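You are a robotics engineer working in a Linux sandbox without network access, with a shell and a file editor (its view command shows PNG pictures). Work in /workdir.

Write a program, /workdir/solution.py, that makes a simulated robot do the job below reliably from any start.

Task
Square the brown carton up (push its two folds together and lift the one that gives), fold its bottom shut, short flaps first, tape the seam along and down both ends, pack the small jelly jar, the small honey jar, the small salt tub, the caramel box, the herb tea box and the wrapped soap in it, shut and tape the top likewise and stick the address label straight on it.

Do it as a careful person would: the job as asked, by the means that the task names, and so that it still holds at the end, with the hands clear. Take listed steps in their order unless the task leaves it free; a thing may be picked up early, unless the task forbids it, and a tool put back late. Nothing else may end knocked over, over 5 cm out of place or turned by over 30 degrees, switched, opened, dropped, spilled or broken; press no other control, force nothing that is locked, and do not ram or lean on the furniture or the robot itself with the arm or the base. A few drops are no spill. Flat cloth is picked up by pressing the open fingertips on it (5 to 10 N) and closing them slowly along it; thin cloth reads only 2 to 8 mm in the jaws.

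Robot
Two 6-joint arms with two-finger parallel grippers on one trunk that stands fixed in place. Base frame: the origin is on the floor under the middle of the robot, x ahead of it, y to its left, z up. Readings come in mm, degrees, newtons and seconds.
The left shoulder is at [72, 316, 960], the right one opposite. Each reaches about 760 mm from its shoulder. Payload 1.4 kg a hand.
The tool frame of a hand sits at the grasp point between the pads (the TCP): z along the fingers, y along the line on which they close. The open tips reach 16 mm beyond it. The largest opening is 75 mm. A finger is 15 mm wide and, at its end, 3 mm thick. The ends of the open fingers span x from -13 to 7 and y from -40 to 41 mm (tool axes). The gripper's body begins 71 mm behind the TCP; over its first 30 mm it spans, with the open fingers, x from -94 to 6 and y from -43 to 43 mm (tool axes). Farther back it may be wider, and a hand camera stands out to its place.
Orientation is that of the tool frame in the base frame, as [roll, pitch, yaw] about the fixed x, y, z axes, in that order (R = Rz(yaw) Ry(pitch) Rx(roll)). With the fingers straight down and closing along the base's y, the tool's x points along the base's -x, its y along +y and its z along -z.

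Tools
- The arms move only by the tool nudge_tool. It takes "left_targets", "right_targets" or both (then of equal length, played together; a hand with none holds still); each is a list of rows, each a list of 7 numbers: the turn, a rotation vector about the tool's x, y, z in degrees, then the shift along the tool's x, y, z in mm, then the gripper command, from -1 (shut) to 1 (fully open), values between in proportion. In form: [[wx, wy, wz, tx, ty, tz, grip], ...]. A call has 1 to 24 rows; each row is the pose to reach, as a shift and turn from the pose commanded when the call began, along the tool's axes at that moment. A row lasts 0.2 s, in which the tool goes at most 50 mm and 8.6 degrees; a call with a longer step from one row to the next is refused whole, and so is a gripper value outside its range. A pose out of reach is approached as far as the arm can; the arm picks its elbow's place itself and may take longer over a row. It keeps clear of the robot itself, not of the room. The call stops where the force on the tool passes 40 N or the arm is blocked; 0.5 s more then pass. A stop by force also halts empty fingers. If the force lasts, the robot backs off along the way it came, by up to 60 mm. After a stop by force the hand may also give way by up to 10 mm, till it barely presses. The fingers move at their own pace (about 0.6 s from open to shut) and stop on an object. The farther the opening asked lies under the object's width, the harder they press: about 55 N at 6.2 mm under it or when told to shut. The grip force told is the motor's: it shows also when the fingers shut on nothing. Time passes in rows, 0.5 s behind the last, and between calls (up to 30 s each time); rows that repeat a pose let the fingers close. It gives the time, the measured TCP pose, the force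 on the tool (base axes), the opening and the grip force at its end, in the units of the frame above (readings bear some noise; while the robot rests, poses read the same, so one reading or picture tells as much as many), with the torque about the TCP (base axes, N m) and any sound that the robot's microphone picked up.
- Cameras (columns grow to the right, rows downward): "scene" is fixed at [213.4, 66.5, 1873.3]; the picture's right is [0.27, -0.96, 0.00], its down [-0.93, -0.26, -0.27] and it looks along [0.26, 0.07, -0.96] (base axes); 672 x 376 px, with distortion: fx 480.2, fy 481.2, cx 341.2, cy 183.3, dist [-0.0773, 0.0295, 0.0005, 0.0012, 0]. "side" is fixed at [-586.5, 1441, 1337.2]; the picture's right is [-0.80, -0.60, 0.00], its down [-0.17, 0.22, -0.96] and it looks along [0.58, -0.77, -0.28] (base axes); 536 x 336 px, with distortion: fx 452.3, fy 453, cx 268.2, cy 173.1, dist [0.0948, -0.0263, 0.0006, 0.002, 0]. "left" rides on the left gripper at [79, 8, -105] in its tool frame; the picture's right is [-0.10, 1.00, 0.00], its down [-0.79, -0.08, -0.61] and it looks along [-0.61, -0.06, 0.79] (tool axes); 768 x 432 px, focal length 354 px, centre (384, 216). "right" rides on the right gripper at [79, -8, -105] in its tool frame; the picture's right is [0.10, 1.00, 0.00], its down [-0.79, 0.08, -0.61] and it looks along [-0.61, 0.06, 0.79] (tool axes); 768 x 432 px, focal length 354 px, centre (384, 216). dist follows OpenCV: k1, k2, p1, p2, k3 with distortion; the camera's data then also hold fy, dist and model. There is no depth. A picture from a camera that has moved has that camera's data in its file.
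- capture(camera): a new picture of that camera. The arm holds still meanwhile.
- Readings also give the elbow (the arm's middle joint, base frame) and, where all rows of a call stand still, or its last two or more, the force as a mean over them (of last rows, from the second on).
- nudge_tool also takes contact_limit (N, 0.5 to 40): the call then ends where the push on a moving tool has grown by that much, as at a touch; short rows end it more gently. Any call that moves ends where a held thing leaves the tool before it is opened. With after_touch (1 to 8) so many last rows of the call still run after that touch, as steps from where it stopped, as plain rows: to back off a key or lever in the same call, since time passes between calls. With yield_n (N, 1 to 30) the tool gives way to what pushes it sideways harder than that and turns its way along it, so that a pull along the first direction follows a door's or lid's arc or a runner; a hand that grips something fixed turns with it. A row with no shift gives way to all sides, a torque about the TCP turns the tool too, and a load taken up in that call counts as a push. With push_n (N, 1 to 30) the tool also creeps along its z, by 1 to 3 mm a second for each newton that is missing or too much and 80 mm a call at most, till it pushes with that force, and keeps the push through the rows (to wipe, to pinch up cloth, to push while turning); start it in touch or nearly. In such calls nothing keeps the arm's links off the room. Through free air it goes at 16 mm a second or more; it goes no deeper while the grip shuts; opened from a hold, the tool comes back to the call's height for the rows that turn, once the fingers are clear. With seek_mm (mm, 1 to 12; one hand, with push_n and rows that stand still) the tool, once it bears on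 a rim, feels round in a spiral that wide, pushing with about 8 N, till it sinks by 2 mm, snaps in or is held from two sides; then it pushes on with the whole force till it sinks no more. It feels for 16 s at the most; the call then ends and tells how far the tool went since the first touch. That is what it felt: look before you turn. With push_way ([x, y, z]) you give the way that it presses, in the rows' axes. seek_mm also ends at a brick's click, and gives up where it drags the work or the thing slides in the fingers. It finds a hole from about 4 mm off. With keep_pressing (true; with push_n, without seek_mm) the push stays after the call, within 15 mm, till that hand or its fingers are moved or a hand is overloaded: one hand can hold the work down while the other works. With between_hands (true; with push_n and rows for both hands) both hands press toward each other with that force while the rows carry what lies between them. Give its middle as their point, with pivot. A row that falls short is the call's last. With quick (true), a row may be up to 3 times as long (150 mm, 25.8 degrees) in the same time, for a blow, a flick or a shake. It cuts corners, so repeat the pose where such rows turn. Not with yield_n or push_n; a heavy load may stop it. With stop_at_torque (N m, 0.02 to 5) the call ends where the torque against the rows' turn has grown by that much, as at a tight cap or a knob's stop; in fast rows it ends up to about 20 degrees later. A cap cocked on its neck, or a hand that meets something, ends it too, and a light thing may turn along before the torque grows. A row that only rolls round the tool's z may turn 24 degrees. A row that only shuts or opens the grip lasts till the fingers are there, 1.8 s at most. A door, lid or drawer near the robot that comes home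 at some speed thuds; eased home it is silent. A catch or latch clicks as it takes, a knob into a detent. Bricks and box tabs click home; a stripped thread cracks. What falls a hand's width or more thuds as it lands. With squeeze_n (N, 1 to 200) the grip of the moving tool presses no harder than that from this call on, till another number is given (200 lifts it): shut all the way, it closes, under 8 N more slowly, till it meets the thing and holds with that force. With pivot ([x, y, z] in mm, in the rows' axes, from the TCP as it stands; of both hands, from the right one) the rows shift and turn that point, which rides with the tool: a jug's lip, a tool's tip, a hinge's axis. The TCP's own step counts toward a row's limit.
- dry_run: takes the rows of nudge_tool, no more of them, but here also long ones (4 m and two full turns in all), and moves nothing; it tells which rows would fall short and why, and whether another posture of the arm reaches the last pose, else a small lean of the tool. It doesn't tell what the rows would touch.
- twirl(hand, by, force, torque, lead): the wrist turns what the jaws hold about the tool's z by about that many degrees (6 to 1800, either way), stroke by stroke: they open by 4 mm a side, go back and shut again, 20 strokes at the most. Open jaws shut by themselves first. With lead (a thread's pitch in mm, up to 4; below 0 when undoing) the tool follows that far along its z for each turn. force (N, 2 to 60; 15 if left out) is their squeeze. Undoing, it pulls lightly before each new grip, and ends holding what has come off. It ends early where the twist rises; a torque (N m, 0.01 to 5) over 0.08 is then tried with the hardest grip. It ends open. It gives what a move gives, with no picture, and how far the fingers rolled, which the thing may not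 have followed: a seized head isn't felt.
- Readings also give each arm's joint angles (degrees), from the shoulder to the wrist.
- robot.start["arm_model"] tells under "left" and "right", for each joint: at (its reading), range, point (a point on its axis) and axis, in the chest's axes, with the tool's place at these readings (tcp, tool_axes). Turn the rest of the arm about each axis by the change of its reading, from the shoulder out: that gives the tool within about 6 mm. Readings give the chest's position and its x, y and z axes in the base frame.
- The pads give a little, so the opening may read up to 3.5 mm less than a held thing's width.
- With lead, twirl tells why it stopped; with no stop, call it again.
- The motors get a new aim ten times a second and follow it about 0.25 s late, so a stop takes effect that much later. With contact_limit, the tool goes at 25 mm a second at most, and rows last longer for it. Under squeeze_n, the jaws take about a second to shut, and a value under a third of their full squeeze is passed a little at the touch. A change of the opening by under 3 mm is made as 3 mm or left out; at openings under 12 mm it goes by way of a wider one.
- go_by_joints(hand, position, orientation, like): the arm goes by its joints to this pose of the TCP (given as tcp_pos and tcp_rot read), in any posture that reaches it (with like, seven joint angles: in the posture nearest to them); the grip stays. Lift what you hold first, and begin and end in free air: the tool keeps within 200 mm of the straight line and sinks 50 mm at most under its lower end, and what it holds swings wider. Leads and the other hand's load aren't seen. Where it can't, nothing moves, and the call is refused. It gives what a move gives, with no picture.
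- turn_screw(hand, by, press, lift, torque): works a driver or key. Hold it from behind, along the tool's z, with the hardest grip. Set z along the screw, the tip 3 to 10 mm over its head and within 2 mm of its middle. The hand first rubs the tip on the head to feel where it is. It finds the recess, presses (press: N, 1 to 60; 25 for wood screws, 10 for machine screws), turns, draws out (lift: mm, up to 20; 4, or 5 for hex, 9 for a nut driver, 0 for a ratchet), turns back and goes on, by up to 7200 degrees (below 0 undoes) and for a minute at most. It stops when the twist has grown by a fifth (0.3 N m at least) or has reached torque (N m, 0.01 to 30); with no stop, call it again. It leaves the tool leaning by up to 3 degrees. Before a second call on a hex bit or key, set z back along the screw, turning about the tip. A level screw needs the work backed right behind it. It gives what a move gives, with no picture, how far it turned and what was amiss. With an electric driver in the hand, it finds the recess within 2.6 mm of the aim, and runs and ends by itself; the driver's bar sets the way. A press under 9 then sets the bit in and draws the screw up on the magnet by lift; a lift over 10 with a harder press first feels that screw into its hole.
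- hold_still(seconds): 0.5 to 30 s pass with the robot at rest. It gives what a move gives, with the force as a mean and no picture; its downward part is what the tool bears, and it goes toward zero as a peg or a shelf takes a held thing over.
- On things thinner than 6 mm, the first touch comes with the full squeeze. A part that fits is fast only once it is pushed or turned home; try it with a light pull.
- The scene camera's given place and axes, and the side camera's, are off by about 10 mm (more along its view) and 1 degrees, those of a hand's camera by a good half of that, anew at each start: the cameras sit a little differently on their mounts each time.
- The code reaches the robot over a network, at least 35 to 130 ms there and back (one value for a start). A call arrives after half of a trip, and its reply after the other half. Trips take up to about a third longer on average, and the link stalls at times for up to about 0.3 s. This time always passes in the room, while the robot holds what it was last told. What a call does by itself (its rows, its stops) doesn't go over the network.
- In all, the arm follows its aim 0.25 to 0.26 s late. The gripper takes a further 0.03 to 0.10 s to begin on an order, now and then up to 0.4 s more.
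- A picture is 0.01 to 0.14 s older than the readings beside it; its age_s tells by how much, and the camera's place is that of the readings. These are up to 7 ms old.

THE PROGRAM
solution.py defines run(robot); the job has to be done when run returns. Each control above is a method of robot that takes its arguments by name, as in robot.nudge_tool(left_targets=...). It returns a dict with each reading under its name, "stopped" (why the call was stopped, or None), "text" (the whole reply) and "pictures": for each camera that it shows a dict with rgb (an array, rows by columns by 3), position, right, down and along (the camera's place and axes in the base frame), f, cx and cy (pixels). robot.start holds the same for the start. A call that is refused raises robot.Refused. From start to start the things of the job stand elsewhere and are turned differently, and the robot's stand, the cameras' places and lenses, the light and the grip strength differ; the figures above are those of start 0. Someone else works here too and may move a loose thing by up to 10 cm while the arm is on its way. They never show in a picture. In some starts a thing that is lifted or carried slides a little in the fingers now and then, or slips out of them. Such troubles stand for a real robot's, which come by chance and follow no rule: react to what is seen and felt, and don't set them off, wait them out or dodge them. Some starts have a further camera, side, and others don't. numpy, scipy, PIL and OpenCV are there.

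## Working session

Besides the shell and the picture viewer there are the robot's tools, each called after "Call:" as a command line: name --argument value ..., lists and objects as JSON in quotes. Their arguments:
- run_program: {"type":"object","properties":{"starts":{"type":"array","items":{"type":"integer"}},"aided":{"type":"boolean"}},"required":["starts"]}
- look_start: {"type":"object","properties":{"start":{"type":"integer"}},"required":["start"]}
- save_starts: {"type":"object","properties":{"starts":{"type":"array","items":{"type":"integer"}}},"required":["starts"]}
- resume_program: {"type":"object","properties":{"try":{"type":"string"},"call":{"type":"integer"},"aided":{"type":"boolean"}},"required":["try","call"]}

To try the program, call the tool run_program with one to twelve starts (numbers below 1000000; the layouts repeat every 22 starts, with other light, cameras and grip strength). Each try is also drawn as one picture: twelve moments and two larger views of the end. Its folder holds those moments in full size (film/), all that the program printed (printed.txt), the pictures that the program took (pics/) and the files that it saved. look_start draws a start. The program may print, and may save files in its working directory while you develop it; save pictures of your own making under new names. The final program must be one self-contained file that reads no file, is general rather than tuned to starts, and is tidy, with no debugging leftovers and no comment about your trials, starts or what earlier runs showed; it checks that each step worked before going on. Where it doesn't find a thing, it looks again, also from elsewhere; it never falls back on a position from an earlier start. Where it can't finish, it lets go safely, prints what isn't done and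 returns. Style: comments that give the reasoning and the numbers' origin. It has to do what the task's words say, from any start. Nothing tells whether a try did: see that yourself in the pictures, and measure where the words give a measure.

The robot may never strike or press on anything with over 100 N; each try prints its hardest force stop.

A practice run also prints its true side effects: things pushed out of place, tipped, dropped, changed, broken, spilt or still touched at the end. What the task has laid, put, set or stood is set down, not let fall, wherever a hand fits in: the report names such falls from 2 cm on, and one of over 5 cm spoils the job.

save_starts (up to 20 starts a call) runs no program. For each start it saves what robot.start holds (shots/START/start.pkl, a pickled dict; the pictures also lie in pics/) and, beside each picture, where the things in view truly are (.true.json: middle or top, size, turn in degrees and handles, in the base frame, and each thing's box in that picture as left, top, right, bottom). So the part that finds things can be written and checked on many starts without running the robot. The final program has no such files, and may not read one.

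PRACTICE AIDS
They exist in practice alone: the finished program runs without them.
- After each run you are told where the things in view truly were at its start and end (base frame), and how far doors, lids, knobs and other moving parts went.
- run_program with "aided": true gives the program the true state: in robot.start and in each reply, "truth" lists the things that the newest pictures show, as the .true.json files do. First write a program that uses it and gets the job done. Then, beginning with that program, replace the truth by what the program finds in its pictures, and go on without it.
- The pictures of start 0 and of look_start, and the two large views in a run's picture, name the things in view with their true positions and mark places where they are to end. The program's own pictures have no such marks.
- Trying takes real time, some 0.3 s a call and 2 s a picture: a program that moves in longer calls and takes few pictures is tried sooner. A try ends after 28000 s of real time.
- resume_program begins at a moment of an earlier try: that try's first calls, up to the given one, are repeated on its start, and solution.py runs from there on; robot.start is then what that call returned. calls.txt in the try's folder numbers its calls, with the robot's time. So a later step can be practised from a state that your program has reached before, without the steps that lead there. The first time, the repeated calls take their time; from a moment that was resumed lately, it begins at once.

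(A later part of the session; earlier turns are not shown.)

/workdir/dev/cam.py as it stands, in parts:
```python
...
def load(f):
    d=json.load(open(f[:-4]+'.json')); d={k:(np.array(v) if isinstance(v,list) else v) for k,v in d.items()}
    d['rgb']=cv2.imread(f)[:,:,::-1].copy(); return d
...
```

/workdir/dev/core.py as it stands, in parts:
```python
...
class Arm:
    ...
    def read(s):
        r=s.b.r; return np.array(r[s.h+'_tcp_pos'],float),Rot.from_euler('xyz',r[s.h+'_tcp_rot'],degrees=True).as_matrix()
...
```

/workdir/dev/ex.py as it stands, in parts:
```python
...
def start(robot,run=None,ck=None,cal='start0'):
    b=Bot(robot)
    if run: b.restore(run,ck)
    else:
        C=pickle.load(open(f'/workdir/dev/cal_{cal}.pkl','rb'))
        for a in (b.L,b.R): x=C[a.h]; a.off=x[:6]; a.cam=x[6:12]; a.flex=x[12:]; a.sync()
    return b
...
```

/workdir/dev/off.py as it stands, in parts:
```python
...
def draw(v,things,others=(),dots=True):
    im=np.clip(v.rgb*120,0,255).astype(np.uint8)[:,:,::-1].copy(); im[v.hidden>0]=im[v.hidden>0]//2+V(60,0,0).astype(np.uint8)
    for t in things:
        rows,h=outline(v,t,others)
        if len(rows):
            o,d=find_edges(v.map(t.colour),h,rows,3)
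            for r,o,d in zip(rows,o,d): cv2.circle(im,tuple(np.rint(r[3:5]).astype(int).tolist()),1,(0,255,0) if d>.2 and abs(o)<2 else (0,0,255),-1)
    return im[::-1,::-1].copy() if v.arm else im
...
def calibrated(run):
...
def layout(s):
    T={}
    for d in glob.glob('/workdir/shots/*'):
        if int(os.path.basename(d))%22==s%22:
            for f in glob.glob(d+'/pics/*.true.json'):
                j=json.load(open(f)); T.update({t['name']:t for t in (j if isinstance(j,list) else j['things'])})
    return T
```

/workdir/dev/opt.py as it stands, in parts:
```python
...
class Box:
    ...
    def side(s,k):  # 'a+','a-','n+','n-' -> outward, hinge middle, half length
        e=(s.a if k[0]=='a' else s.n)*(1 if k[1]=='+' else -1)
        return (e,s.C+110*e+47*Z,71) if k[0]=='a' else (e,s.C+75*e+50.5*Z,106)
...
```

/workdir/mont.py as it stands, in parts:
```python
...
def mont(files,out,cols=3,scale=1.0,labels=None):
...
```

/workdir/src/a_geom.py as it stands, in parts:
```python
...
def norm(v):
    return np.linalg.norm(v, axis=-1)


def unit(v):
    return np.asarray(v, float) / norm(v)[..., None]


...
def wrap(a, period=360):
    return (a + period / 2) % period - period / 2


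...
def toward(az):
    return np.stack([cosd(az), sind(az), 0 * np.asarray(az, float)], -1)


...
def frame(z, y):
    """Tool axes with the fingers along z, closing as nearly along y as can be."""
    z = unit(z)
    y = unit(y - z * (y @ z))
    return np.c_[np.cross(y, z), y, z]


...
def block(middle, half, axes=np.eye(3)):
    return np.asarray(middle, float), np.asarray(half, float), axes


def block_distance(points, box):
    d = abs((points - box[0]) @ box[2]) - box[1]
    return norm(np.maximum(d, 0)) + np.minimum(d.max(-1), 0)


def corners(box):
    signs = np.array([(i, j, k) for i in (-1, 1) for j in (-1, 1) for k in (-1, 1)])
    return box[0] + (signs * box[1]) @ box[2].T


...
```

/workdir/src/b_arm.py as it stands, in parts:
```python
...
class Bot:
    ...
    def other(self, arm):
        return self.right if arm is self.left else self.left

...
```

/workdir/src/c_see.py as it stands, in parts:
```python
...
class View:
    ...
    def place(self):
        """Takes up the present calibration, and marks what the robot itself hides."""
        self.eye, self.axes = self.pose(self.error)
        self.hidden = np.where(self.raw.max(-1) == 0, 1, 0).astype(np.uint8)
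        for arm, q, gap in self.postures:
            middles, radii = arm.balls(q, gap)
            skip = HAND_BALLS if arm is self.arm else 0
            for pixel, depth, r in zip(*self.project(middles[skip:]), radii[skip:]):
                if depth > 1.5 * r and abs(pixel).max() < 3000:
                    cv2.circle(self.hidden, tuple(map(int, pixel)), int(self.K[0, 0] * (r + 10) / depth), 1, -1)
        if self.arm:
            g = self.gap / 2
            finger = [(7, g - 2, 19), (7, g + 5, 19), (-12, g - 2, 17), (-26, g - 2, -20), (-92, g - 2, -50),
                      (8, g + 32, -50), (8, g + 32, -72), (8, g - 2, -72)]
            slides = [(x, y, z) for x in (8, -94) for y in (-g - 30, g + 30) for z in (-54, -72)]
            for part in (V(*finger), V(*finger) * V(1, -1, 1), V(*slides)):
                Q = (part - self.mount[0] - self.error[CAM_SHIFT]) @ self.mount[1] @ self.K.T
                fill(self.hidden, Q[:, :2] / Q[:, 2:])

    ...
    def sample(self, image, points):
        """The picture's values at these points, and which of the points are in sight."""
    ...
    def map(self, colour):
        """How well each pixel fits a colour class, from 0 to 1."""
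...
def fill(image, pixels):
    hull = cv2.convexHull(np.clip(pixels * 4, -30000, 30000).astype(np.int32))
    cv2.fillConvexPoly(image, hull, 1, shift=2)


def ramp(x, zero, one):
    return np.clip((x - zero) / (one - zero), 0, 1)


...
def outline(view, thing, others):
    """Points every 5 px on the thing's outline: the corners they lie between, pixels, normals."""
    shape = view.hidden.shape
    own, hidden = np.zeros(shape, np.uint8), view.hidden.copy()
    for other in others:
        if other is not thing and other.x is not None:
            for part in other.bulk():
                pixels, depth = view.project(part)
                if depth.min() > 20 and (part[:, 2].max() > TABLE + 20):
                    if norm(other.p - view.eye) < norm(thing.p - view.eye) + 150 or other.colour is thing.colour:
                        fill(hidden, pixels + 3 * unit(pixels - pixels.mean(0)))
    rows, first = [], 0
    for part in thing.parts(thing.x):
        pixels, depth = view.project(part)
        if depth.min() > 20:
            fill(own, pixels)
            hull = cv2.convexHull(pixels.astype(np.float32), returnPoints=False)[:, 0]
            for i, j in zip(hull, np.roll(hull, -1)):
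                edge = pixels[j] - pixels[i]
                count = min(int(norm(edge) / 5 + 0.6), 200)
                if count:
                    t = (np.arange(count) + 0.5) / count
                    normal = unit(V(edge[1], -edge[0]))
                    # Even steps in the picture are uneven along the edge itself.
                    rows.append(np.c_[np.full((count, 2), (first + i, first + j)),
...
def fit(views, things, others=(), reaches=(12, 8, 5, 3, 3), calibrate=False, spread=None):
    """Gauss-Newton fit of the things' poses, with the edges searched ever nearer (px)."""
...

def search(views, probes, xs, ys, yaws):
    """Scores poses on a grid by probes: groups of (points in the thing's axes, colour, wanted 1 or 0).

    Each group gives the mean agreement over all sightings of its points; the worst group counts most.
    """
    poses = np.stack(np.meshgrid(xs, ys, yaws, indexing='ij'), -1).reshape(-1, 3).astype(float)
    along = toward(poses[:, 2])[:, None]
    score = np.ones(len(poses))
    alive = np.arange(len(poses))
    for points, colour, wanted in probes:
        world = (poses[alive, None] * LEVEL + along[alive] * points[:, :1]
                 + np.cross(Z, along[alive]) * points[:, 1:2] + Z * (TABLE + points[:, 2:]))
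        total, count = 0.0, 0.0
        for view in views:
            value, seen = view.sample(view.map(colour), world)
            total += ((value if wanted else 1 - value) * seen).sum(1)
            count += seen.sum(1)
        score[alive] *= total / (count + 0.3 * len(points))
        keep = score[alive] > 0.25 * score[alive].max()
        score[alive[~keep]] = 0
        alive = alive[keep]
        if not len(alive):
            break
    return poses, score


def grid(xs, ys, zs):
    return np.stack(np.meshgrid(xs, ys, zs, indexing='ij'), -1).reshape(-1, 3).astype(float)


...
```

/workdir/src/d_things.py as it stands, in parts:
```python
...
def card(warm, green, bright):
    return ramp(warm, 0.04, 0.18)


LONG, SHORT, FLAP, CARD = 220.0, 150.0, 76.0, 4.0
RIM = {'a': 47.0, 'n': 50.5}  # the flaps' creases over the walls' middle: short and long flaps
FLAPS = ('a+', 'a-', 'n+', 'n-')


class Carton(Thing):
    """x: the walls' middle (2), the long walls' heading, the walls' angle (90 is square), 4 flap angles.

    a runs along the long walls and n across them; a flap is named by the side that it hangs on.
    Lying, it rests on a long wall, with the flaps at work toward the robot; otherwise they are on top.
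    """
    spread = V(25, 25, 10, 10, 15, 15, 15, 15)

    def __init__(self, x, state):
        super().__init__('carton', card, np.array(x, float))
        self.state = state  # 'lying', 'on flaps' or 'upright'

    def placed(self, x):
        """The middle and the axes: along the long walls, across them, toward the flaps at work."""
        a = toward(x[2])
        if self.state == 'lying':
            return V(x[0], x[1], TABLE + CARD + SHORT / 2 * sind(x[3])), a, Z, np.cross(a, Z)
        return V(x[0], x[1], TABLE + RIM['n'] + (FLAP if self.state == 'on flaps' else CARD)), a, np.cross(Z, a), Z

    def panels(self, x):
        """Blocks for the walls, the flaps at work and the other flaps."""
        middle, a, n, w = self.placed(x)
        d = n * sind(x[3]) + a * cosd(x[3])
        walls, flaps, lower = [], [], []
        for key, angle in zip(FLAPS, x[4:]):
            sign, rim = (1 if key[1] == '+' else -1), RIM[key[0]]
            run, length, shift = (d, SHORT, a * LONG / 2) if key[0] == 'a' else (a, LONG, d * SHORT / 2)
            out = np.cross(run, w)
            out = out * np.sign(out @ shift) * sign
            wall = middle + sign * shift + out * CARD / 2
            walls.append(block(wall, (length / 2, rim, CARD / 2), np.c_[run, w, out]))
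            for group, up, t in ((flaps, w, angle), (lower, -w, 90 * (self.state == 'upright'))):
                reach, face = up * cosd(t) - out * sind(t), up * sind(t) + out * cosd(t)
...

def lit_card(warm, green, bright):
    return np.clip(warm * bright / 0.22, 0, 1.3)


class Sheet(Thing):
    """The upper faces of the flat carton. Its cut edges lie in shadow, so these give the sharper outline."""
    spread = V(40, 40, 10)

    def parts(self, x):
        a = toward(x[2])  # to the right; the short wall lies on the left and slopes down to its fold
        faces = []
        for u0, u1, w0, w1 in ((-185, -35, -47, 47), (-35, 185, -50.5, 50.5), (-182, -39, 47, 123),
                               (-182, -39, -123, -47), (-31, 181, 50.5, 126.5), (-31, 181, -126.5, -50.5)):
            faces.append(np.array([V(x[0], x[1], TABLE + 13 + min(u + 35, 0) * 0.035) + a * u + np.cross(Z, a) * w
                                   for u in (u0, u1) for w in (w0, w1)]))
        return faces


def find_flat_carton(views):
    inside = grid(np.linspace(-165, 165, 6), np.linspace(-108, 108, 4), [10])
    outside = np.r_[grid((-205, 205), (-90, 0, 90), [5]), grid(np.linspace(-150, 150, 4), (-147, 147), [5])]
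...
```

View /workdir/v/a.png

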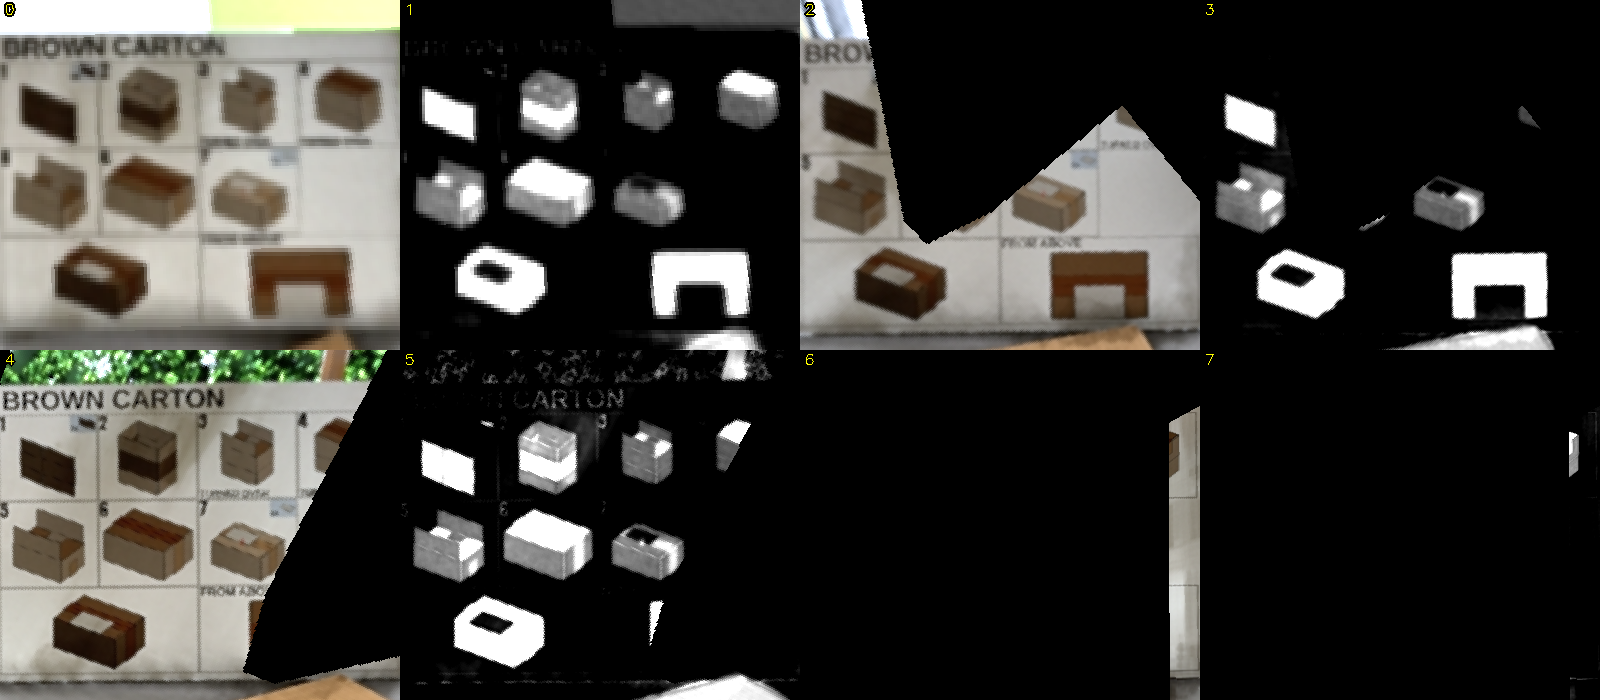

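```bash
cd /workdir; export OMP_NUM_THREADS=1 OPENBLAS_NUM_THREADS=1
python3 - <<'E'
import re
p='src/d_things.py'; s=open(p).read()
s=s.replace('''    return ramp(warm, 0.04, 0.18)

''','''    return ramp(warm, 0.04, 0.18)


def lit_card(warm, green, bright):
    return np.clip(warm * bright / 0.22, 0, 1.3)


def brown(warm, green, bright):
    return np.minimum(ramp(warm, 0.05, 0.11), ramp(abs(green), 0.11, 0.07))


def vivid(warm, green, bright):
    return ramp(np.hypot(warm, green), 0.03, 0.17)


def gold(warm, green, bright):
    return np.minimum(ramp(warm, 0.07, 0.13), ramp(green, 0.045, 0.085))


def amber(warm, green, bright):
    return np.minimum(ramp(warm, 0.15, 0.25), ramp(green, -0.03, 0.01))


def orange(warm, green, bright):
    return np.minimum(ramp(warm, 0.22, 0.3), ramp(abs(green + 0.07), 0.09, 0.05))


def red(warm, green, bright):
    return ramp(green, -0.12, -0.22)


def blue(warm, green, bright):
    return ramp(warm, -0.05, -0.16)


def leaf(warm, green, bright):
    return ramp(green - warm, 0.03, 0.13)


def white(warm, green, bright):
    return np.minimum(ramp(bright, 0.95, 1.65), ramp(np.hypot(warm, green), 0.13, 0.07))


def dark(warm, green, bright):
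    return np.minimum(ramp(bright, 0.9, 0.7), ramp(warm, 0.0, -0.06))

''',1)
s=s.replace('''def lit_card(warm, green, bright):
    return np.clip(warm * bright / 0.22, 0, 1.3)


class Sheet''','class Sheet')
s=s.rstrip()+'''


def ring(radius, z, count=8):
    return toward(np.arange(count) * 360 / count) * radius + Z * z


def local(x, points):
    """Points given in a thing's own axes (heights over the table), in the base frame."""
    return V(x[0], x[1], TABLE) + np.asarray(points, float) @ rot(Z, x[2]).T


# Length, width and height, whether it is round, the colour of its top and that of its sides.
GOODS = {'herb tea box': (V(50, 50, 64), False, leaf, leaf), 'jelly jar': (V(52, 52, 62), True, gold, red),
         'salt tub': (V(50, 50, 60), True, brown, blue), 'caramel box': (V(52, 40, 60), False, vivid, orange),
         'honey jar': (V(52, 52, 62), True, gold, amber), 'soap': (V(54, 42, 34), False, white, None)}


class Item(Thing):
    def __init__(self, name):
        self.size, self.round, self.top, self.side = GOODS[name]
        super().__init__(name, vivid if self.side else white)

    def solid(self, x):
        length, width, height = self.size
        if self.round:
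            return local(x, np.r_[ring(width / 2, 0, 20), ring(width / 2, height - 12, 20), ring(24, height, 20)])
        return local(x, grid((-length / 2, length / 2), (-width / 2, width / 2), (0, height)))

    def parts(self, x):
        # The soap's sides are as grey as the table: only its top stands out.
        return [self.solid(x) if self.side else self.solid(x)[1::2]]

    def bulk(self):
        return [self.solid(self.x)]

    def blocks(self):
        return [block(self.p + Z * self.size[2] / 2, self.size / 2, rot(Z, self.x[2]))]

    def probes(self):
        height = self.size[2]
        return [(ring(13, height, 6), self.top, 1), (ring(46, height), self.top, 0)] \\
            + [(ring(20, 12), self.side, 1)] * bool(self.side)

    yaws = (0,)


class Gun(Thing):
    """x: the middle of the handle and the heading from there toward the roller. It lies on its side."""
    AXIS = 29.0  # the height of its middle plane
    yaws = np.arange(0, 360, 8)

    def __init__(self, x=None):
        super().__init__('tape gun', vivid, x)

    def parts(self, x):
        return [local(x, grid((-60, 62), (-12, 12), (18, 40))),
                local(x, np.r_[ring(54, 4, 24), ring(54, 54, 24)] + V(133, 25, 0))]

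    def bulk(self):
        return self.parts(self.x) + [local(self.x, grid((190, 247), (-46, 0), (4, 54)))]

    def blocks(self):
        return [block(local(self.x, middle), half, rot(Z, self.x[2])) for middle, half in
                (((0, 0, 29), (62, 14, 14)), ((133, 20, 29), (54, 59, 29)), ((215, -23, 29), (33, 24, 29)))]

    def probes(self):
        return [(grid((-45, 0, 45), [0], [38]), red, 1), (ring(22, 54, 6) + V(133, 25, 0), red, 1),
                (np.r_[grid((-45, 0, 45), (-30, 30), [38]), ring(47, 54) + V(133, 25, 0)], red, 0)]


class Label(Thing):
    """x: the label's middle on its feeder, and the heading from its free end to its far end."""
    HEIGHT = 75.0
    yaws = np.arange(-60, 61, 8)

    def __init__(self):
        super().__init__('label', white)

    def parts(self, x):
        return [local(x, grid((-57, 57), (-38, 38), [self.HEIGHT]))]

    def bulk(self):
        return [corners(b) for b in self.blocks()]

    def blocks(self):
        return [block(local(self.x, (26, 0, 37.5)), (59, 60, 37.5), rot(Z, self.x[2])),
                block(local(self.x, (-40, 0, 74)), (17, 38, 1), rot(Z, self.x[2]))]

    def probes(self):
        return [(grid((-50, -15, 15, 50), (-30, 30), [self.HEIGHT]), white, 1),
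                (np.r_[grid((-5, 30, 65), (-49, 49), [self.HEIGHT]), grid([70], (-25, 0, 25), [self.HEIGHT])], dark, 1)]


class Board(Thing):
    """The card of instructions, 410 x 300, which leans back by 30 degrees. x: its foot's middle and facing."""
    yaws = np.arange(-16, 17, 4)
    LEAN = rot(Y, 30)

    def __init__(self):
        super().__init__('instruction board', brown)

    def face(self, points):
        return V(*[(0, -u, w) for u, w in points]) @ self.LEAN.T + Z * 8

    def parts(self, x):
        return [local(x, self.face([(u, w) for u in (-205, 205) for w in (0, 300)]))]

    def blocks(self):
        return [block(local(self.x, self.face([(0, 150)])[0] + X * 40), (40, 205, 150), rot(Z, self.x[2]) @ self.LEAN)]

    def probes(self):
        drawn = [(u + d, w) for u, w in ((-152, 213), (-52, 222), (48, 226), (148, 228), (-150, 128), (-52, 138),
                                         (48, 120), (-100, 32), (100, 62)) for d in (-15, 15)]
        blank = [(u, w) for u in (-105, 0, 100) for w in (130, 225)] + [(u, w) for u in (-150, -50, 50, 150)
                                                                        for w in (90, 178)] + [(0, 50), (150, 135)]
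        return [(self.face(drawn), brown, 1), (self.face(blank), brown, 0)]


def locate(views, thing, others, near=None, within=130):
    """Searches the table, or the part round `near`, and fits the best match. Tells whether it is convincing."""
    step = 10
    xs, ys = (np.arange(230, 960, step), np.arange(-650, 800, step)) if near is None else \\
        (np.arange(c - within, c + within + 1, step) for c in near[:2])
    poses, score = search(views, thing.probes(), xs, ys, thing.yaws,
                          [b for o in others if o is not thing and o.x is not None for b in o.blocks()])
    thing.score = score.max()
    if thing.score < 0.05:
        return False
    thing.x = poses[score.argmax()]
    if isinstance(thing, Board):
        return True
    trials = []
    for turn in (0, 30, 60, 90, 120, 150) if isinstance(thing, Item) and not thing.round else (0,):
        thing.x = poses[score.argmax()] + Z * turn
        fit(views, [thing], others, reaches=(12, 8, 5, 3))
        trials.append((thing.support, thing.found, thing.x))
    thing.support, thing.found, thing.x = max(trials, key=lambda t: t[0])
    return thing.support > 0.35 and thing.found > 12
'''
s=s.replace('''        return faces
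''','''        return faces

    def blocks(self):
        return [block(self.p + Z * 7, (185, 127, 7), rot(Z, self.x[2]))]
''')
open(p,'w').write(s)
p='src/c_see.py'; s=open(p).read()
s=s.replace('''                if depth.min() > 20 and (part[:, 2].max() > TABLE + 20):
                    if norm(other.p - view.eye) < norm(thing.p - view.eye) + 150 or other.colour is thing.colour:
                        fill(hidden, pixels + 3 * unit(pixels - pixels.mean(0)))
''','''                if depth.min() > 20:
                    fill(hidden, pixels + 3 * unit(pixels - pixels.mean(0)))
''')
s=s.replace("def search(views, probes, xs, ys, yaws):","def search(views, probes, xs, ys, yaws, taken=()):")
s=s.replace('''    score = np.ones(len(poses))
    alive = np.arange(len(poses))
    for points, colour, wanted in probes:
''','''    score = np.ones(len(poses))
    for box in taken:
        score *= block_distance(poses * LEVEL + Z * box[0][2], box) > 12
    alive = np.nonzero(score)[0]
    for points, colour, wanted in probes if len(alive) else ():
''')
open(p,'w').write(s)
E
cd dev; cat >> off.py <<'E'
NAMES={'herb tea box':'herb tea box','jelly jar':'small jelly jar','salt tub':'small salt tub','caramel box':'caramel box','honey jar':'small honey jar','soap':'wrapped soap','label':'address label','tape gun':'red tape gun'}
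def err(t,T):
    u=T.get(NAMES.get(t.name))
    if u is None or t.x is None: return t.x
    if t.name=='tape gun': return np.r_[t.x[:2]-u['handles'][0][:2],wrap(t.x[2]-u['yaw'])]
    if t.name=='label': return np.r_[t.x[:2]-u['centre'][:2],wrap(t.x[2]-u['yaw']-90)]
    return np.r_[t.x[:2]-u['centre'][:2],0 if t.round else wrap(t.x[2]-u['yaw'],90 if 'tea' in t.name else 180)]
E
cat > t2.py <<'E'
from off import *
for s in map(int,sys.argv[1:]):
    b,views,T,c=calibrated(f'055_start{s}'); T={**layout(s),**T}; known=[c]; print(s)
    for t in [Board(),Gun(),Label()]+[Item(n) for n in GOODS]:
        t0=time.process_time(); ok=locate(views,t,[k for k in known if not isinstance(k,Board)]); print('  ',t.name,ok,err(t,T),round(t.score,2),round(t.support,2),t.found,round(time.process_time()-t0,1))
        if t.x is not None: known.append(t)
known=[k for k in known if not isinstance(k,Board)]
mont([draw(v,known,known) for v in views[:12]],'/workdir/v/a.png',3,.8)
E
python3 t2.py 1 14
```

```text
1
   instruction board True [800.  60.   8.] 0.82 0.0 0 1.9
   tape gun True [-0.2  3.1  2.3] 0.62 0.5 296 2.2
   label True [-4.7 -0.3  0.3] 0.65 0.96 247 2.0
   herb tea box True [2.  2.9 1.2] 0.63 0.81 192 0.9
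   jelly jar True [-1.4 -0.4  0. ] 0.28 0.9 305 0.3
   salt tub True [-2.7 -0.3  0. ] 0.53 0.96 76 0.3
   caramel box True [-0.7  1.4 -0.2] 0.25 0.84 397 1.1
   honey jar False [-314.9  430.4    0. ] 0.24 0.36 8 0.2
   soap True [2.  4.2 0.1] 0.56 0.99 79 0.9
14
   instruction board True [680. 190.   4.] 0.84 0.0 0 2.0
   tape gun True [-3.8 -0.5  0.6] 0.78 0.65 568 2.2
   label True [ 0.1 -2.6 -0.1] 0.53 0.9 78 1.9
   herb tea box True [-0.9 -0.9 -1.3] 0.63 0.86 434 0.9
   jelly jar True [ 0.7 -1.8  0. ] 0.29 0.77 161 0.3
   salt tub True [-0.7 -2.5  0. ] 0.29 0.78 58 0.3
   caramel box True [ 0.1 -1.1 -0.1] 0.42 0.98 369 1.2
   honey jar True [ 1.4 -2.6  0. ] 0.52 0.77 98 0.3
   soap True [-0.4  2.4 -0.1] 0.82 1.0 183 1.1
```

View /workdir/v/a.png

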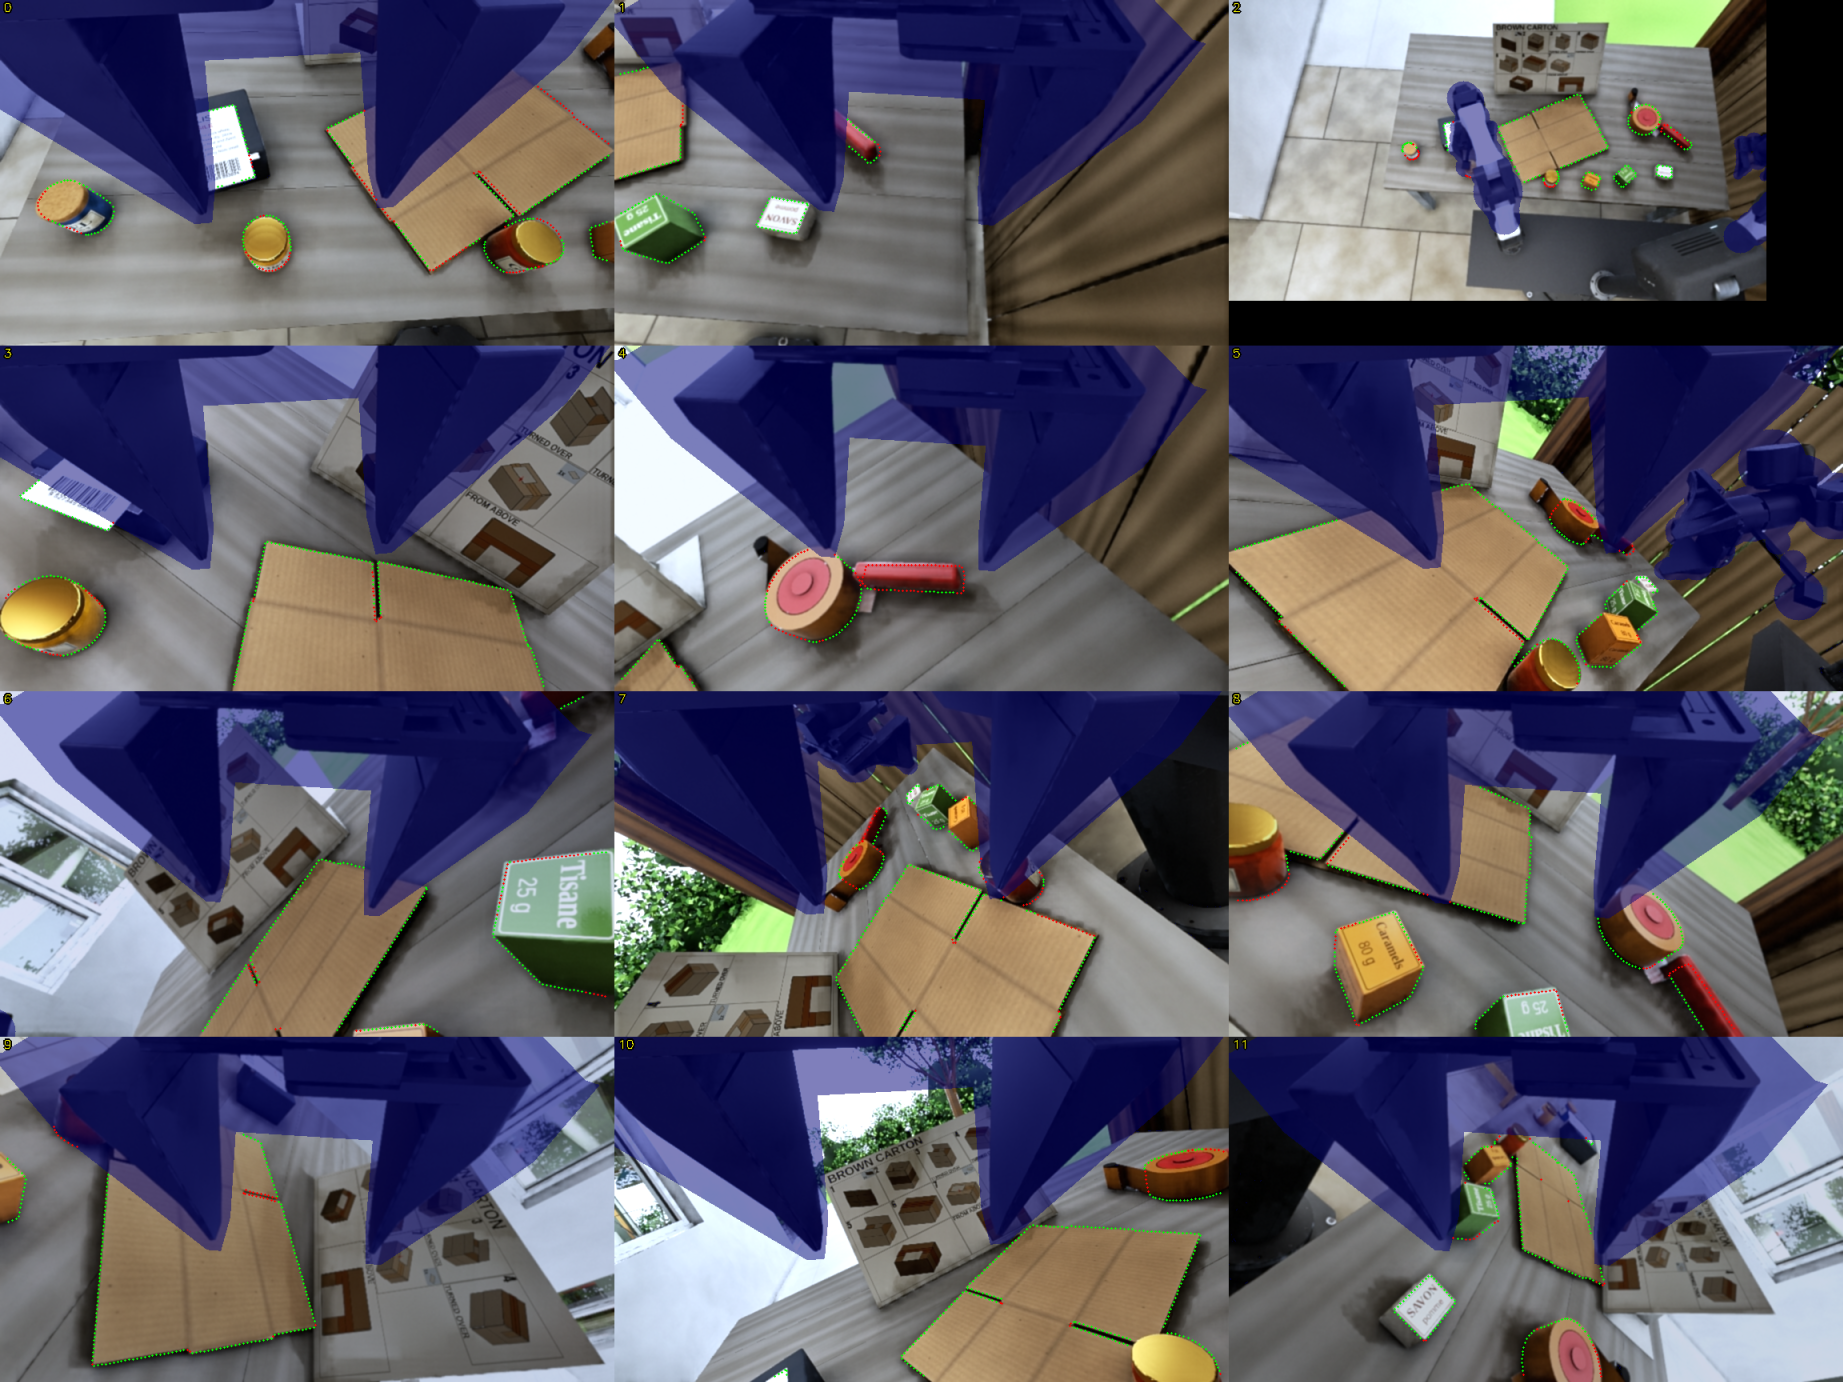

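```bash
cd /workdir/dev; export OMP_NUM_THREADS=1 OPENBLAS_NUM_THREADS=1; cat > t3.py <<'E'
from off import *
class G2(Gun):
    spread=V(25,25,15,*[6]*9)
    def parts(s,x):
        u0,hw,h0,h1,cu,cv,r,z0,z1=x[3:]
        sec=[(k*hw,z) for k in(1,-1) for z in(h0+4,h1-4)]+[(k*(hw-4),z) for k in(1,-1) for z in(h0,h1)]
        return [local(x,[(u,v,z) for u in(-60,u0) for v,z in sec]),local(x,np.r_[ring(r,z0,24),ring(r,z1,24)]+V(cu,cv,0))]
ims=[]
for s in (1,5,7,9,14,18):
    b,views,T,c=calibrated(f'055_start{s}'); T={**layout(s),**T}; g=Gun(); locate(views,g,[c]); known=[c]
    h=G2(np.r_[g.x,60,16,17,41,133,25,54,4,54]); vs=[v for v in views if v.arm and norm(v.eye-g.p)<650]
    fit(vs,[h],known,reaches=(10,8,6,4,3,3)); print(s,err(h,T)[:3],h.x[3:],round(h.support,2))
    if s in(14,9,1):
        for v in sorted(vs,key=lambda v:-len(outline(v,h,known)[0]))[:3]: ims.append(draw(v,[h],known))
mont(ims,'/workdir/v/a.png',3,.8)
E
python3 t3.py
```

```text
1 [1.  8.1 0.9] [ 61.8  14.7  14.2  46.6 126.9  24.7  53.2   3.   55. ] 0.78
5 [0.6 9.9 0.3] [ 63.7  12.8  14.5  47.1 126.6  23.7  53.1   3.3  54.3] 0.77
7 [-2.5  6.   0.6] [ 67.7  11.1  13.8  49.3 128.5  23.   53.8   3.9  54.5] 0.88
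9 [-0.8  7.6  0.4] [ 67.1  11.4  13.4  48.8 127.4  26.3  54.7   5.4  55.8] 0.86
14 [0.1 4.1 0.3] [ 66.4  11.   14.4  49.4 126.2  25.6  53.    4.7  56.9] 0.84
18 [ 4.3  5.2 -0.2] [ 64.8  11.6  12.   48.5 126.7  26.3  53.7   4.   54.8] 0.9
```

View /workdir/v/a.png

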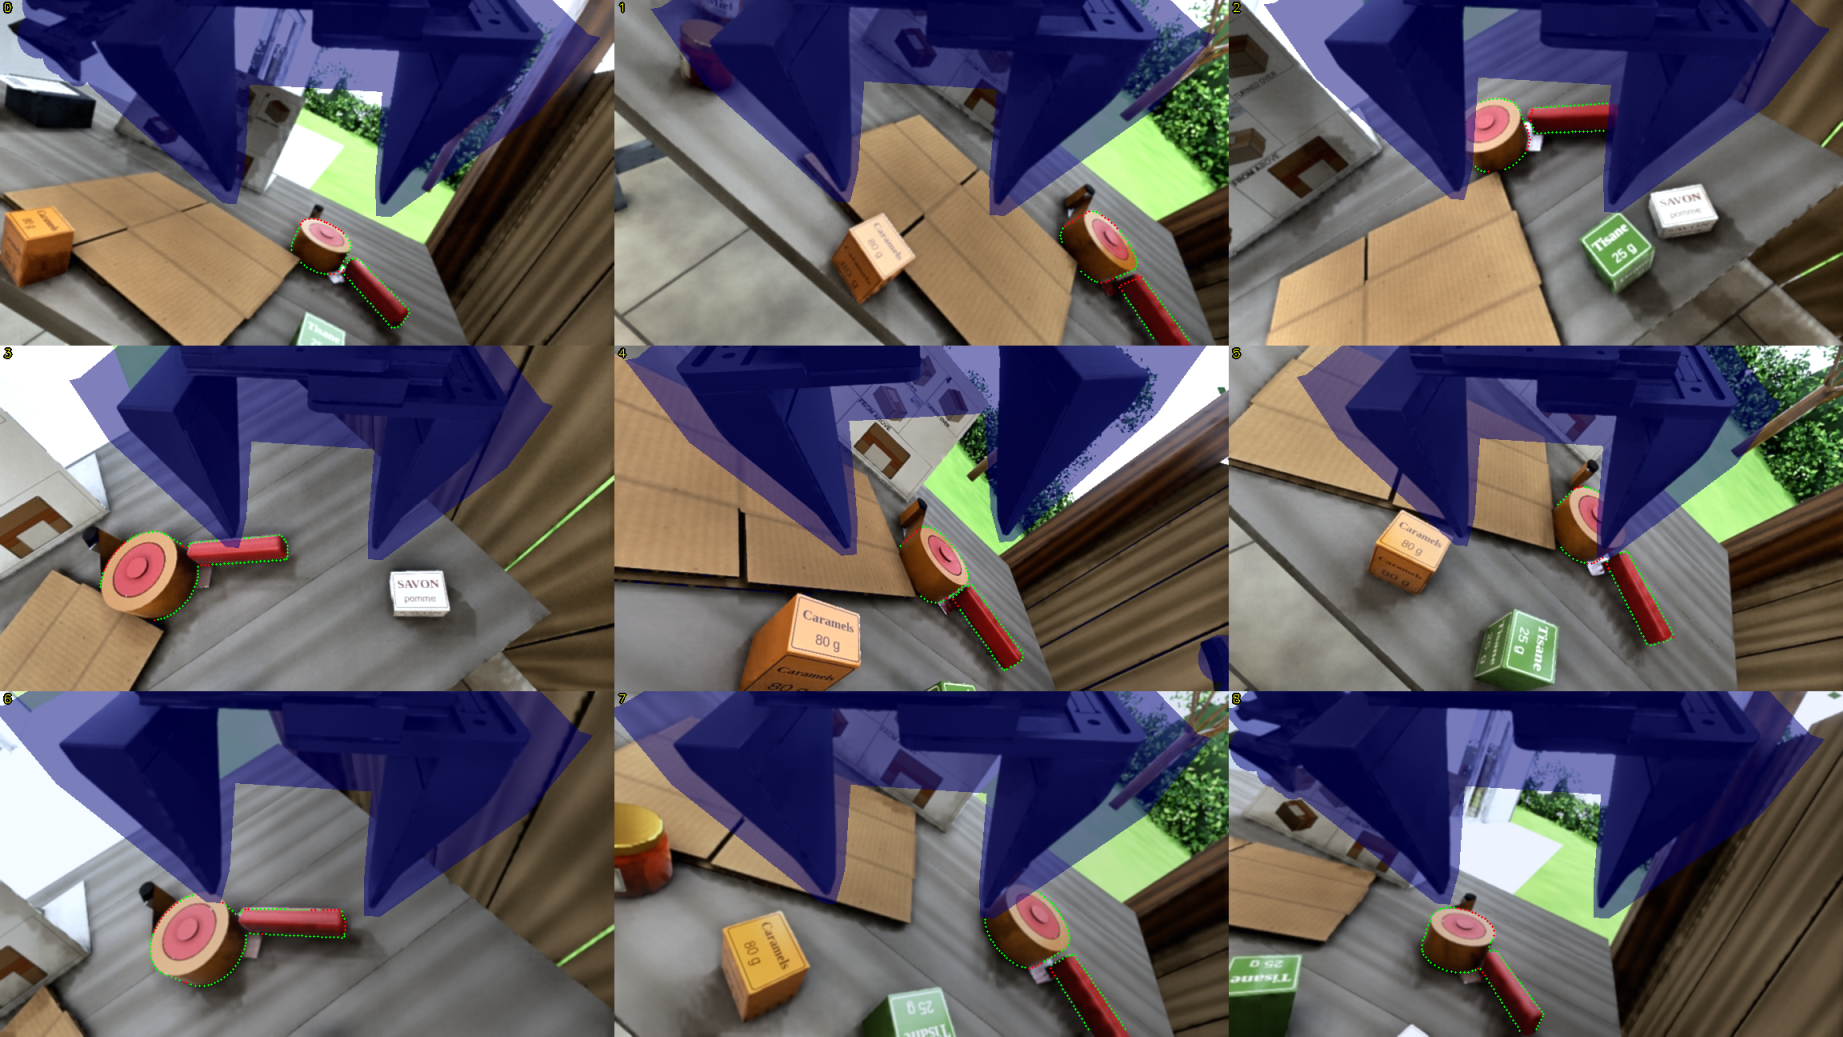

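```bash
cd /workdir; export OMP_NUM_THREADS=1 OPENBLAS_NUM_THREADS=1; python3 - <<'E'
p='src/d_things.py'; s=open(p).read()
s=s.replace('''        return [local(x, grid((-60, 62), (-12, 12), (18, 40))),
                local(x, np.r_[ring(54, 4, 24), ring(54, 54, 24)] + V(133, 25, 0))]''','''        handle = np.r_[grid((-55, 69), (-12, 12), (17, 43)), grid((-55, 69), (-8, 8), (13, 47))]
        return [local(x, handle), local(x, np.r_[ring(53.5, 4, 24), ring(53.5, 55, 24)] + V(132, 25, 0))]''')
s=s.replace("((0, 0, 29), (62, 14, 14))","((10, 0, 29), (66, 12, 17))")
s=s.replace('''    thing.score = score.max()
    if thing.score < 0.05:
        return False
    thing.x = poses[score.argmax()]
    if isinstance(thing, Board):
        return True
    trials = []
    for turn in (0, 30, 60, 90, 120, 150) if isinstance(thing, Item) and not thing.round else (0,):
        thing.x = poses[score.argmax()] + Z * turn
        fit(views, [thing], others, reaches=(12, 8, 5, 3))
        trials.append((thing.support, thing.found, thing.x))
    thing.support, thing.found, thing.x = max(trials, key=lambda t: t[0])
    return thing.support > 0.35 and thing.found > 12
''','''    before = thing.x
    for _ in range(3):
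        pose, thing.score = poses[score.argmax()], score.max()
        if thing.score < 0.08:
            break
        if thing.confirm(views, others, pose):
            return True
        score = score * (norm((poses - pose) * LEVEL) > 40)
    thing.x = before
    return False
''')
s=s.replace('''    yaws = (0,)

''','''    def confirm(self, views, others, pose):
        trials = []
        for turn in (0,) if self.round else range(0, 90 if self.size[0] == self.size[1] else 180, 30):
            super().confirm(views, others, pose + Z * turn)
            trials.append((self.support, self.found, self.x))
        self.support, self.found, self.x = max(trials, key=lambda t: t[0])
        return self.support > 0.45 and self.found > 15

''')
s=s.replace('''class Item(Thing):
''','''class Item(Thing):
    yaws = (0,)

''')
s=s.replace('''        return [(self.face(drawn), brown, 1), (self.face(blank), brown, 0)]
''','''        return [(self.face(drawn), brown, 1), (self.face(blank), brown, 0)]

    def bulk(self):
        return []

    def confirm(self, views, others, pose):
        self.x = pose
        return self.score > 0.3
''')
s=s.replace('''        return [(ring(13, height, 6), self.top, 1), (ring(46, height), self.top, 0)] \\''','''        return [(ring(13, height, 6), self.top, 1), (ring(50, height), self.top, 0), (ring(60, 0), grey, 1)] \\''')
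s=s.replace('''def gold(''','''def grey(warm, green, bright):
    return np.minimum(ramp(np.hypot(warm, green), 0.07, 0.035), ramp(bright, 1.7, 1.3))


def gold(''')
s=s.rstrip()+'''


def find_fence(views):
    """The y at which the grey table ends on the right. A fence may stand right there."""
    ys = np.arange(-440, -800, -10.0)
    points = grid(np.arange(430, 800, 20), ys, [TABLE]).reshape(-1, len(ys), 3)
    sightings = [view.sample(view.map(grey), points) for view in views]
    share = sum((value * seen).sum(0) for value, seen in sightings) / (sum(seen.sum(0) for _, seen in sightings) + 1)
    return ys[np.cumsum(share - 0.45).argmax()]
'''
open(p,'w').write(s)
p='src/c_see.py'; s=open(p).read()
s=s.replace('''        return self.parts(self.x)

''','''        return self.parts(self.x)

    def confirm(self, views, others, pose):
        """Fits the outline from this pose on, and tells whether enough of it was there."""
        self.x = pose
        fit(views, [self], others, reaches=(12, 8, 5, 3))
        return self.support > 0.45 and self.found > 15

''',1)
s=s.replace("for z in (-54, -72)]","for z in (-60, -72)]")
open(p,'w').write(s)
E
cd dev; cat > t2.py <<'E'
from off import *
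for s in map(int,sys.argv[1:]):
    b,views,T,c=calibrated(f'055_start{s}'); T={**layout(s),**T}; known=[c]; print(s,find_fence(views),end=' ')
    for t in [Board(),Gun(),Label()]+[Item(n) for n in GOODS]:
        t0=time.process_time(); ok=locate(views,t,known); print(t.name[:3],'' if ok else 'FAIL',err(t,T),round(t.score,2),round(t.support,2),end='|')
        if t.x is not None: known.append(t)
    print()
E
python3 t2.py 1 5 7 9 14 18; python3 - <<'E'
import pickle,numpy as np
for s in range(26):
    r=pickle.load(open(f'/workdir/shots/{s}/start.pkl','rb')); print(s,np.round(r['left_tcp_pos']),np.round(r['right_tcp_pos']),np.round(r['pictures']['scene']['position']),round(r['pictures']['scene']['f']),np.round(r['chest position']),end='\n' if s%2 else '   ')
E
```

```text
1 -640.0 ins  [800.  60.   8.] 0.82 0.0|tap  [-2.3  4.2  1.4] 0.63 0.77|lab  [-4.6 -0.3  0.3] 0.65 0.96|her  [1.4 5.9 1.5] 0.43 0.65|jel  [-1.4 -0.4  0. ] 0.24 0.9|sal  [-2.4  0.1  0. ] 0.35 0.9|car  [-0.7  1.4 -0.3] 0.1 0.85|hon  [-1.6  0.9  0. ] 0.15 0.83|soa  [2.1 4.2 0.2] 0.39 0.98|
5 -640.0 ins  [640. 120.  -8.] 0.71 0.0|tap  [-2.1  6.1  0.4] 0.63 0.81|lab  [-0.9  0.  -0.1] 0.78 0.96|her  [2.  5.4 0.5] 0.42 0.83|jel FAIL None 0.04 0.0|sal  [ 1.2 -0.4  0. ] 0.35 0.81|car  [0.2 5.  0.6] 0.24 0.95|hon  [-0.1  0.7  0. ] 0.34 0.95|soa  [1.3 6.  0.4] 0.48 0.89|
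7 -540.0 ins  [870. 200.   4.] 0.8 0.0|tap  [-5.   2.9  0.7] 0.55 0.86|lab  [-5.3 -2.1 -0.1] 0.6 0.98|her  [-0.4  2.8  1.6] 0.3 0.8|jel  [-0.1 -0.2  0. ] 0.41 0.95|sal  [-1.9  5.4  0. ] 0.3 0.88|car  [-1.8  2.3  0.4] 0.13 0.91|hon  [-2.6 -0.5  0. ] 0.17 0.75|soa  [-0.4  3.4  0.2] 0.64 0.95|
9 -490.0 ins  [780. 140.   4.] 0.83 0.0|tap  [-3.7  4.1  0.9] 0.77 0.81|lab  [-0.7  3.1 -0.3] 0.76 0.97|her  [0.1 4.2 0.6] 0.47 0.89|jel  [-0.6  3.7  0. ] 0.13 0.83|sal FAIL None 0.01 0.0|car  [-0.6  3.4  0.3] 0.29 0.95|hon  [-0.4  3.7  0. ] 0.26 0.91|soa  [1.3 6.6 0.6] 0.72 0.97|
14 -500.0 ins  [680. 190.   4.] 0.84 0.0|tap  [-2.6  0.2  0.8] 0.78 0.81|lab  [ 0.1 -2.6 -0.1] 0.48 0.92|her  [-0.9 -0.9 -1.3] 0.42 0.86|jel  [ 0.7 -1.8  0. ] 0.13 0.77|sal  [-0.8 -2.5  0. ] 0.17 0.78|car  [ 0.1 -1.1 -0.1] 0.32 0.98|hon  [ 1.6 -2.3  0. ] 0.48 0.71|soa  [-0.3  2.4 -0.1] 0.63 1.0|
18 -690.0 ins  [660. -50.   0.] 0.8 0.0|tap  [0.3 2.4 0.3] 0.73 0.87|lab  [-2.  -0.8  0.5] 0.81 0.96|her  [3.9 0.1 0.4] 0.25 0.87|jel  [ 0.9 -1.3  0. ] 0.21 0.78|sal  [-0.8 -2.5  0. ] 0.21 0.71|car  [1.8 0.1 0.7] 0.24 0.97|hon  [-0.4 -2.5  0. ] 0.34 0.87|soa  [3.7 1.8 0.8] 0.45 1.0|
0 [231. 609. 948.] [271. -13. 948.] [ 213.   66. 1873.] 480 [  0.  -0. 960.]   1 [ 300.  146. 1011.] [ 312. -115.  948.] [ 347. -283. 1824.] 246 [  0.  -0. 960.]
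2 [337. 209. 947.] [ 315. -109.  948.] [ 151. -279. 2118.] 466 [  0.  -0. 960.]   3 [346. 188. 948.] [ 311. -118.  947.] [ 197. -307. 1817.] 299 [  0.  -0. 960.]
4 [345. 185. 948.] [ 314. -113.  948.] [ 202.   63. 1894.] 259 [ -0.  -0. 960.]   5 [ 315.  237. 1018.] [263. -69. 974.] [  24.  424. 2140.] 459 [ -0.   0. 960.]
6 [329. 334. 970.] [ 386. -433.  945.] [ 152. -208. 1798.] 384 [ -0.  -0. 960.]   7 [ 326.  274. 1030.] [ 390. -419.  941.] [  80.   80. 2162.] 480 [ -0.   0. 960.]
8 [285. 176. 993.] [268. -42. 947.] [ 3.090e+02 -1.000e+00  1.821e+03] 406 [  0.  -0. 960.]   9 [304. 375. 990.] [272.  -1. 949.] [ 284.  245. 1861.] 371 [  0.   0. 960.]
10 [167. 537. 969.] [272.  14. 948.] [  97.  365. 1825.] 372 [ -0.   0. 960.]   11 [289. 563. 949.] [321. -96. 948.] [  30.  -62. 2156.] 480 [ -0.   0. 960.]
12 [311. 241. 969.] [271. -33. 948.] [ 157. -246. 1854.] 319 [  0.   0. 960.]   13 [324. 222. 947.] [326. -71. 948.] [  52.  320. 2125.] 480 [ -0.   0. 960.]
14 [292. 351. 948.] [272.  18. 949.] [ -66.  308. 2142.] 480 [  0.   0. 960.]   15 [287. 275. 998.] [272.  11. 980.] [ 388.  331. 1803.] 299 [  0.  -0. 960.]
16 [ 328.  221. 1003.] [268. -54. 998.] [ 297.  -53. 1875.] 282 [ -0.  -0. 960.]   17 [330. 221. 947.] [ 312. -113.  948.] [ 274. -100. 1865.] 370 [ -0.   0. 960.]
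18 [360. 160. 948.] [ 311. -120.  947.] [ 638.  146. 1774.] 414 [  0.   0. 960.]   19 [328. 220. 948.] [ 318. -100.  948.] [ 225.   36. 1823.] 450 [ -0.  -0. 960.]
20 [378. 245. 948.] [327. -71. 948.] [ 235. -208. 1750.] 343 [ -0.   0. 960.]   21 [264. 292. 977.] [ 388. -423.  948.] [ 306.  -39. 1911.] 225 [  0.   0. 960.]
22 [ 290.  267. 1014.] [ 391. -417.  942.] [ 232.  206. 1873.] 328 [ -0.   0. 960.]   23 [348. 190. 948.] [ 250. -110. 1020.] [ 365. -342. 1805.] 257 [ -0.   0. 960.]
24 [363. 230. 972.] [264. -67. 970.] [ 235.   31. 1810.] 431 [  0.   0. 960.]   25 [336. 203. 946.] [320. -91. 948.] [ 118. -232. 2181.] 412 [ -0.  -0. 960.]
```

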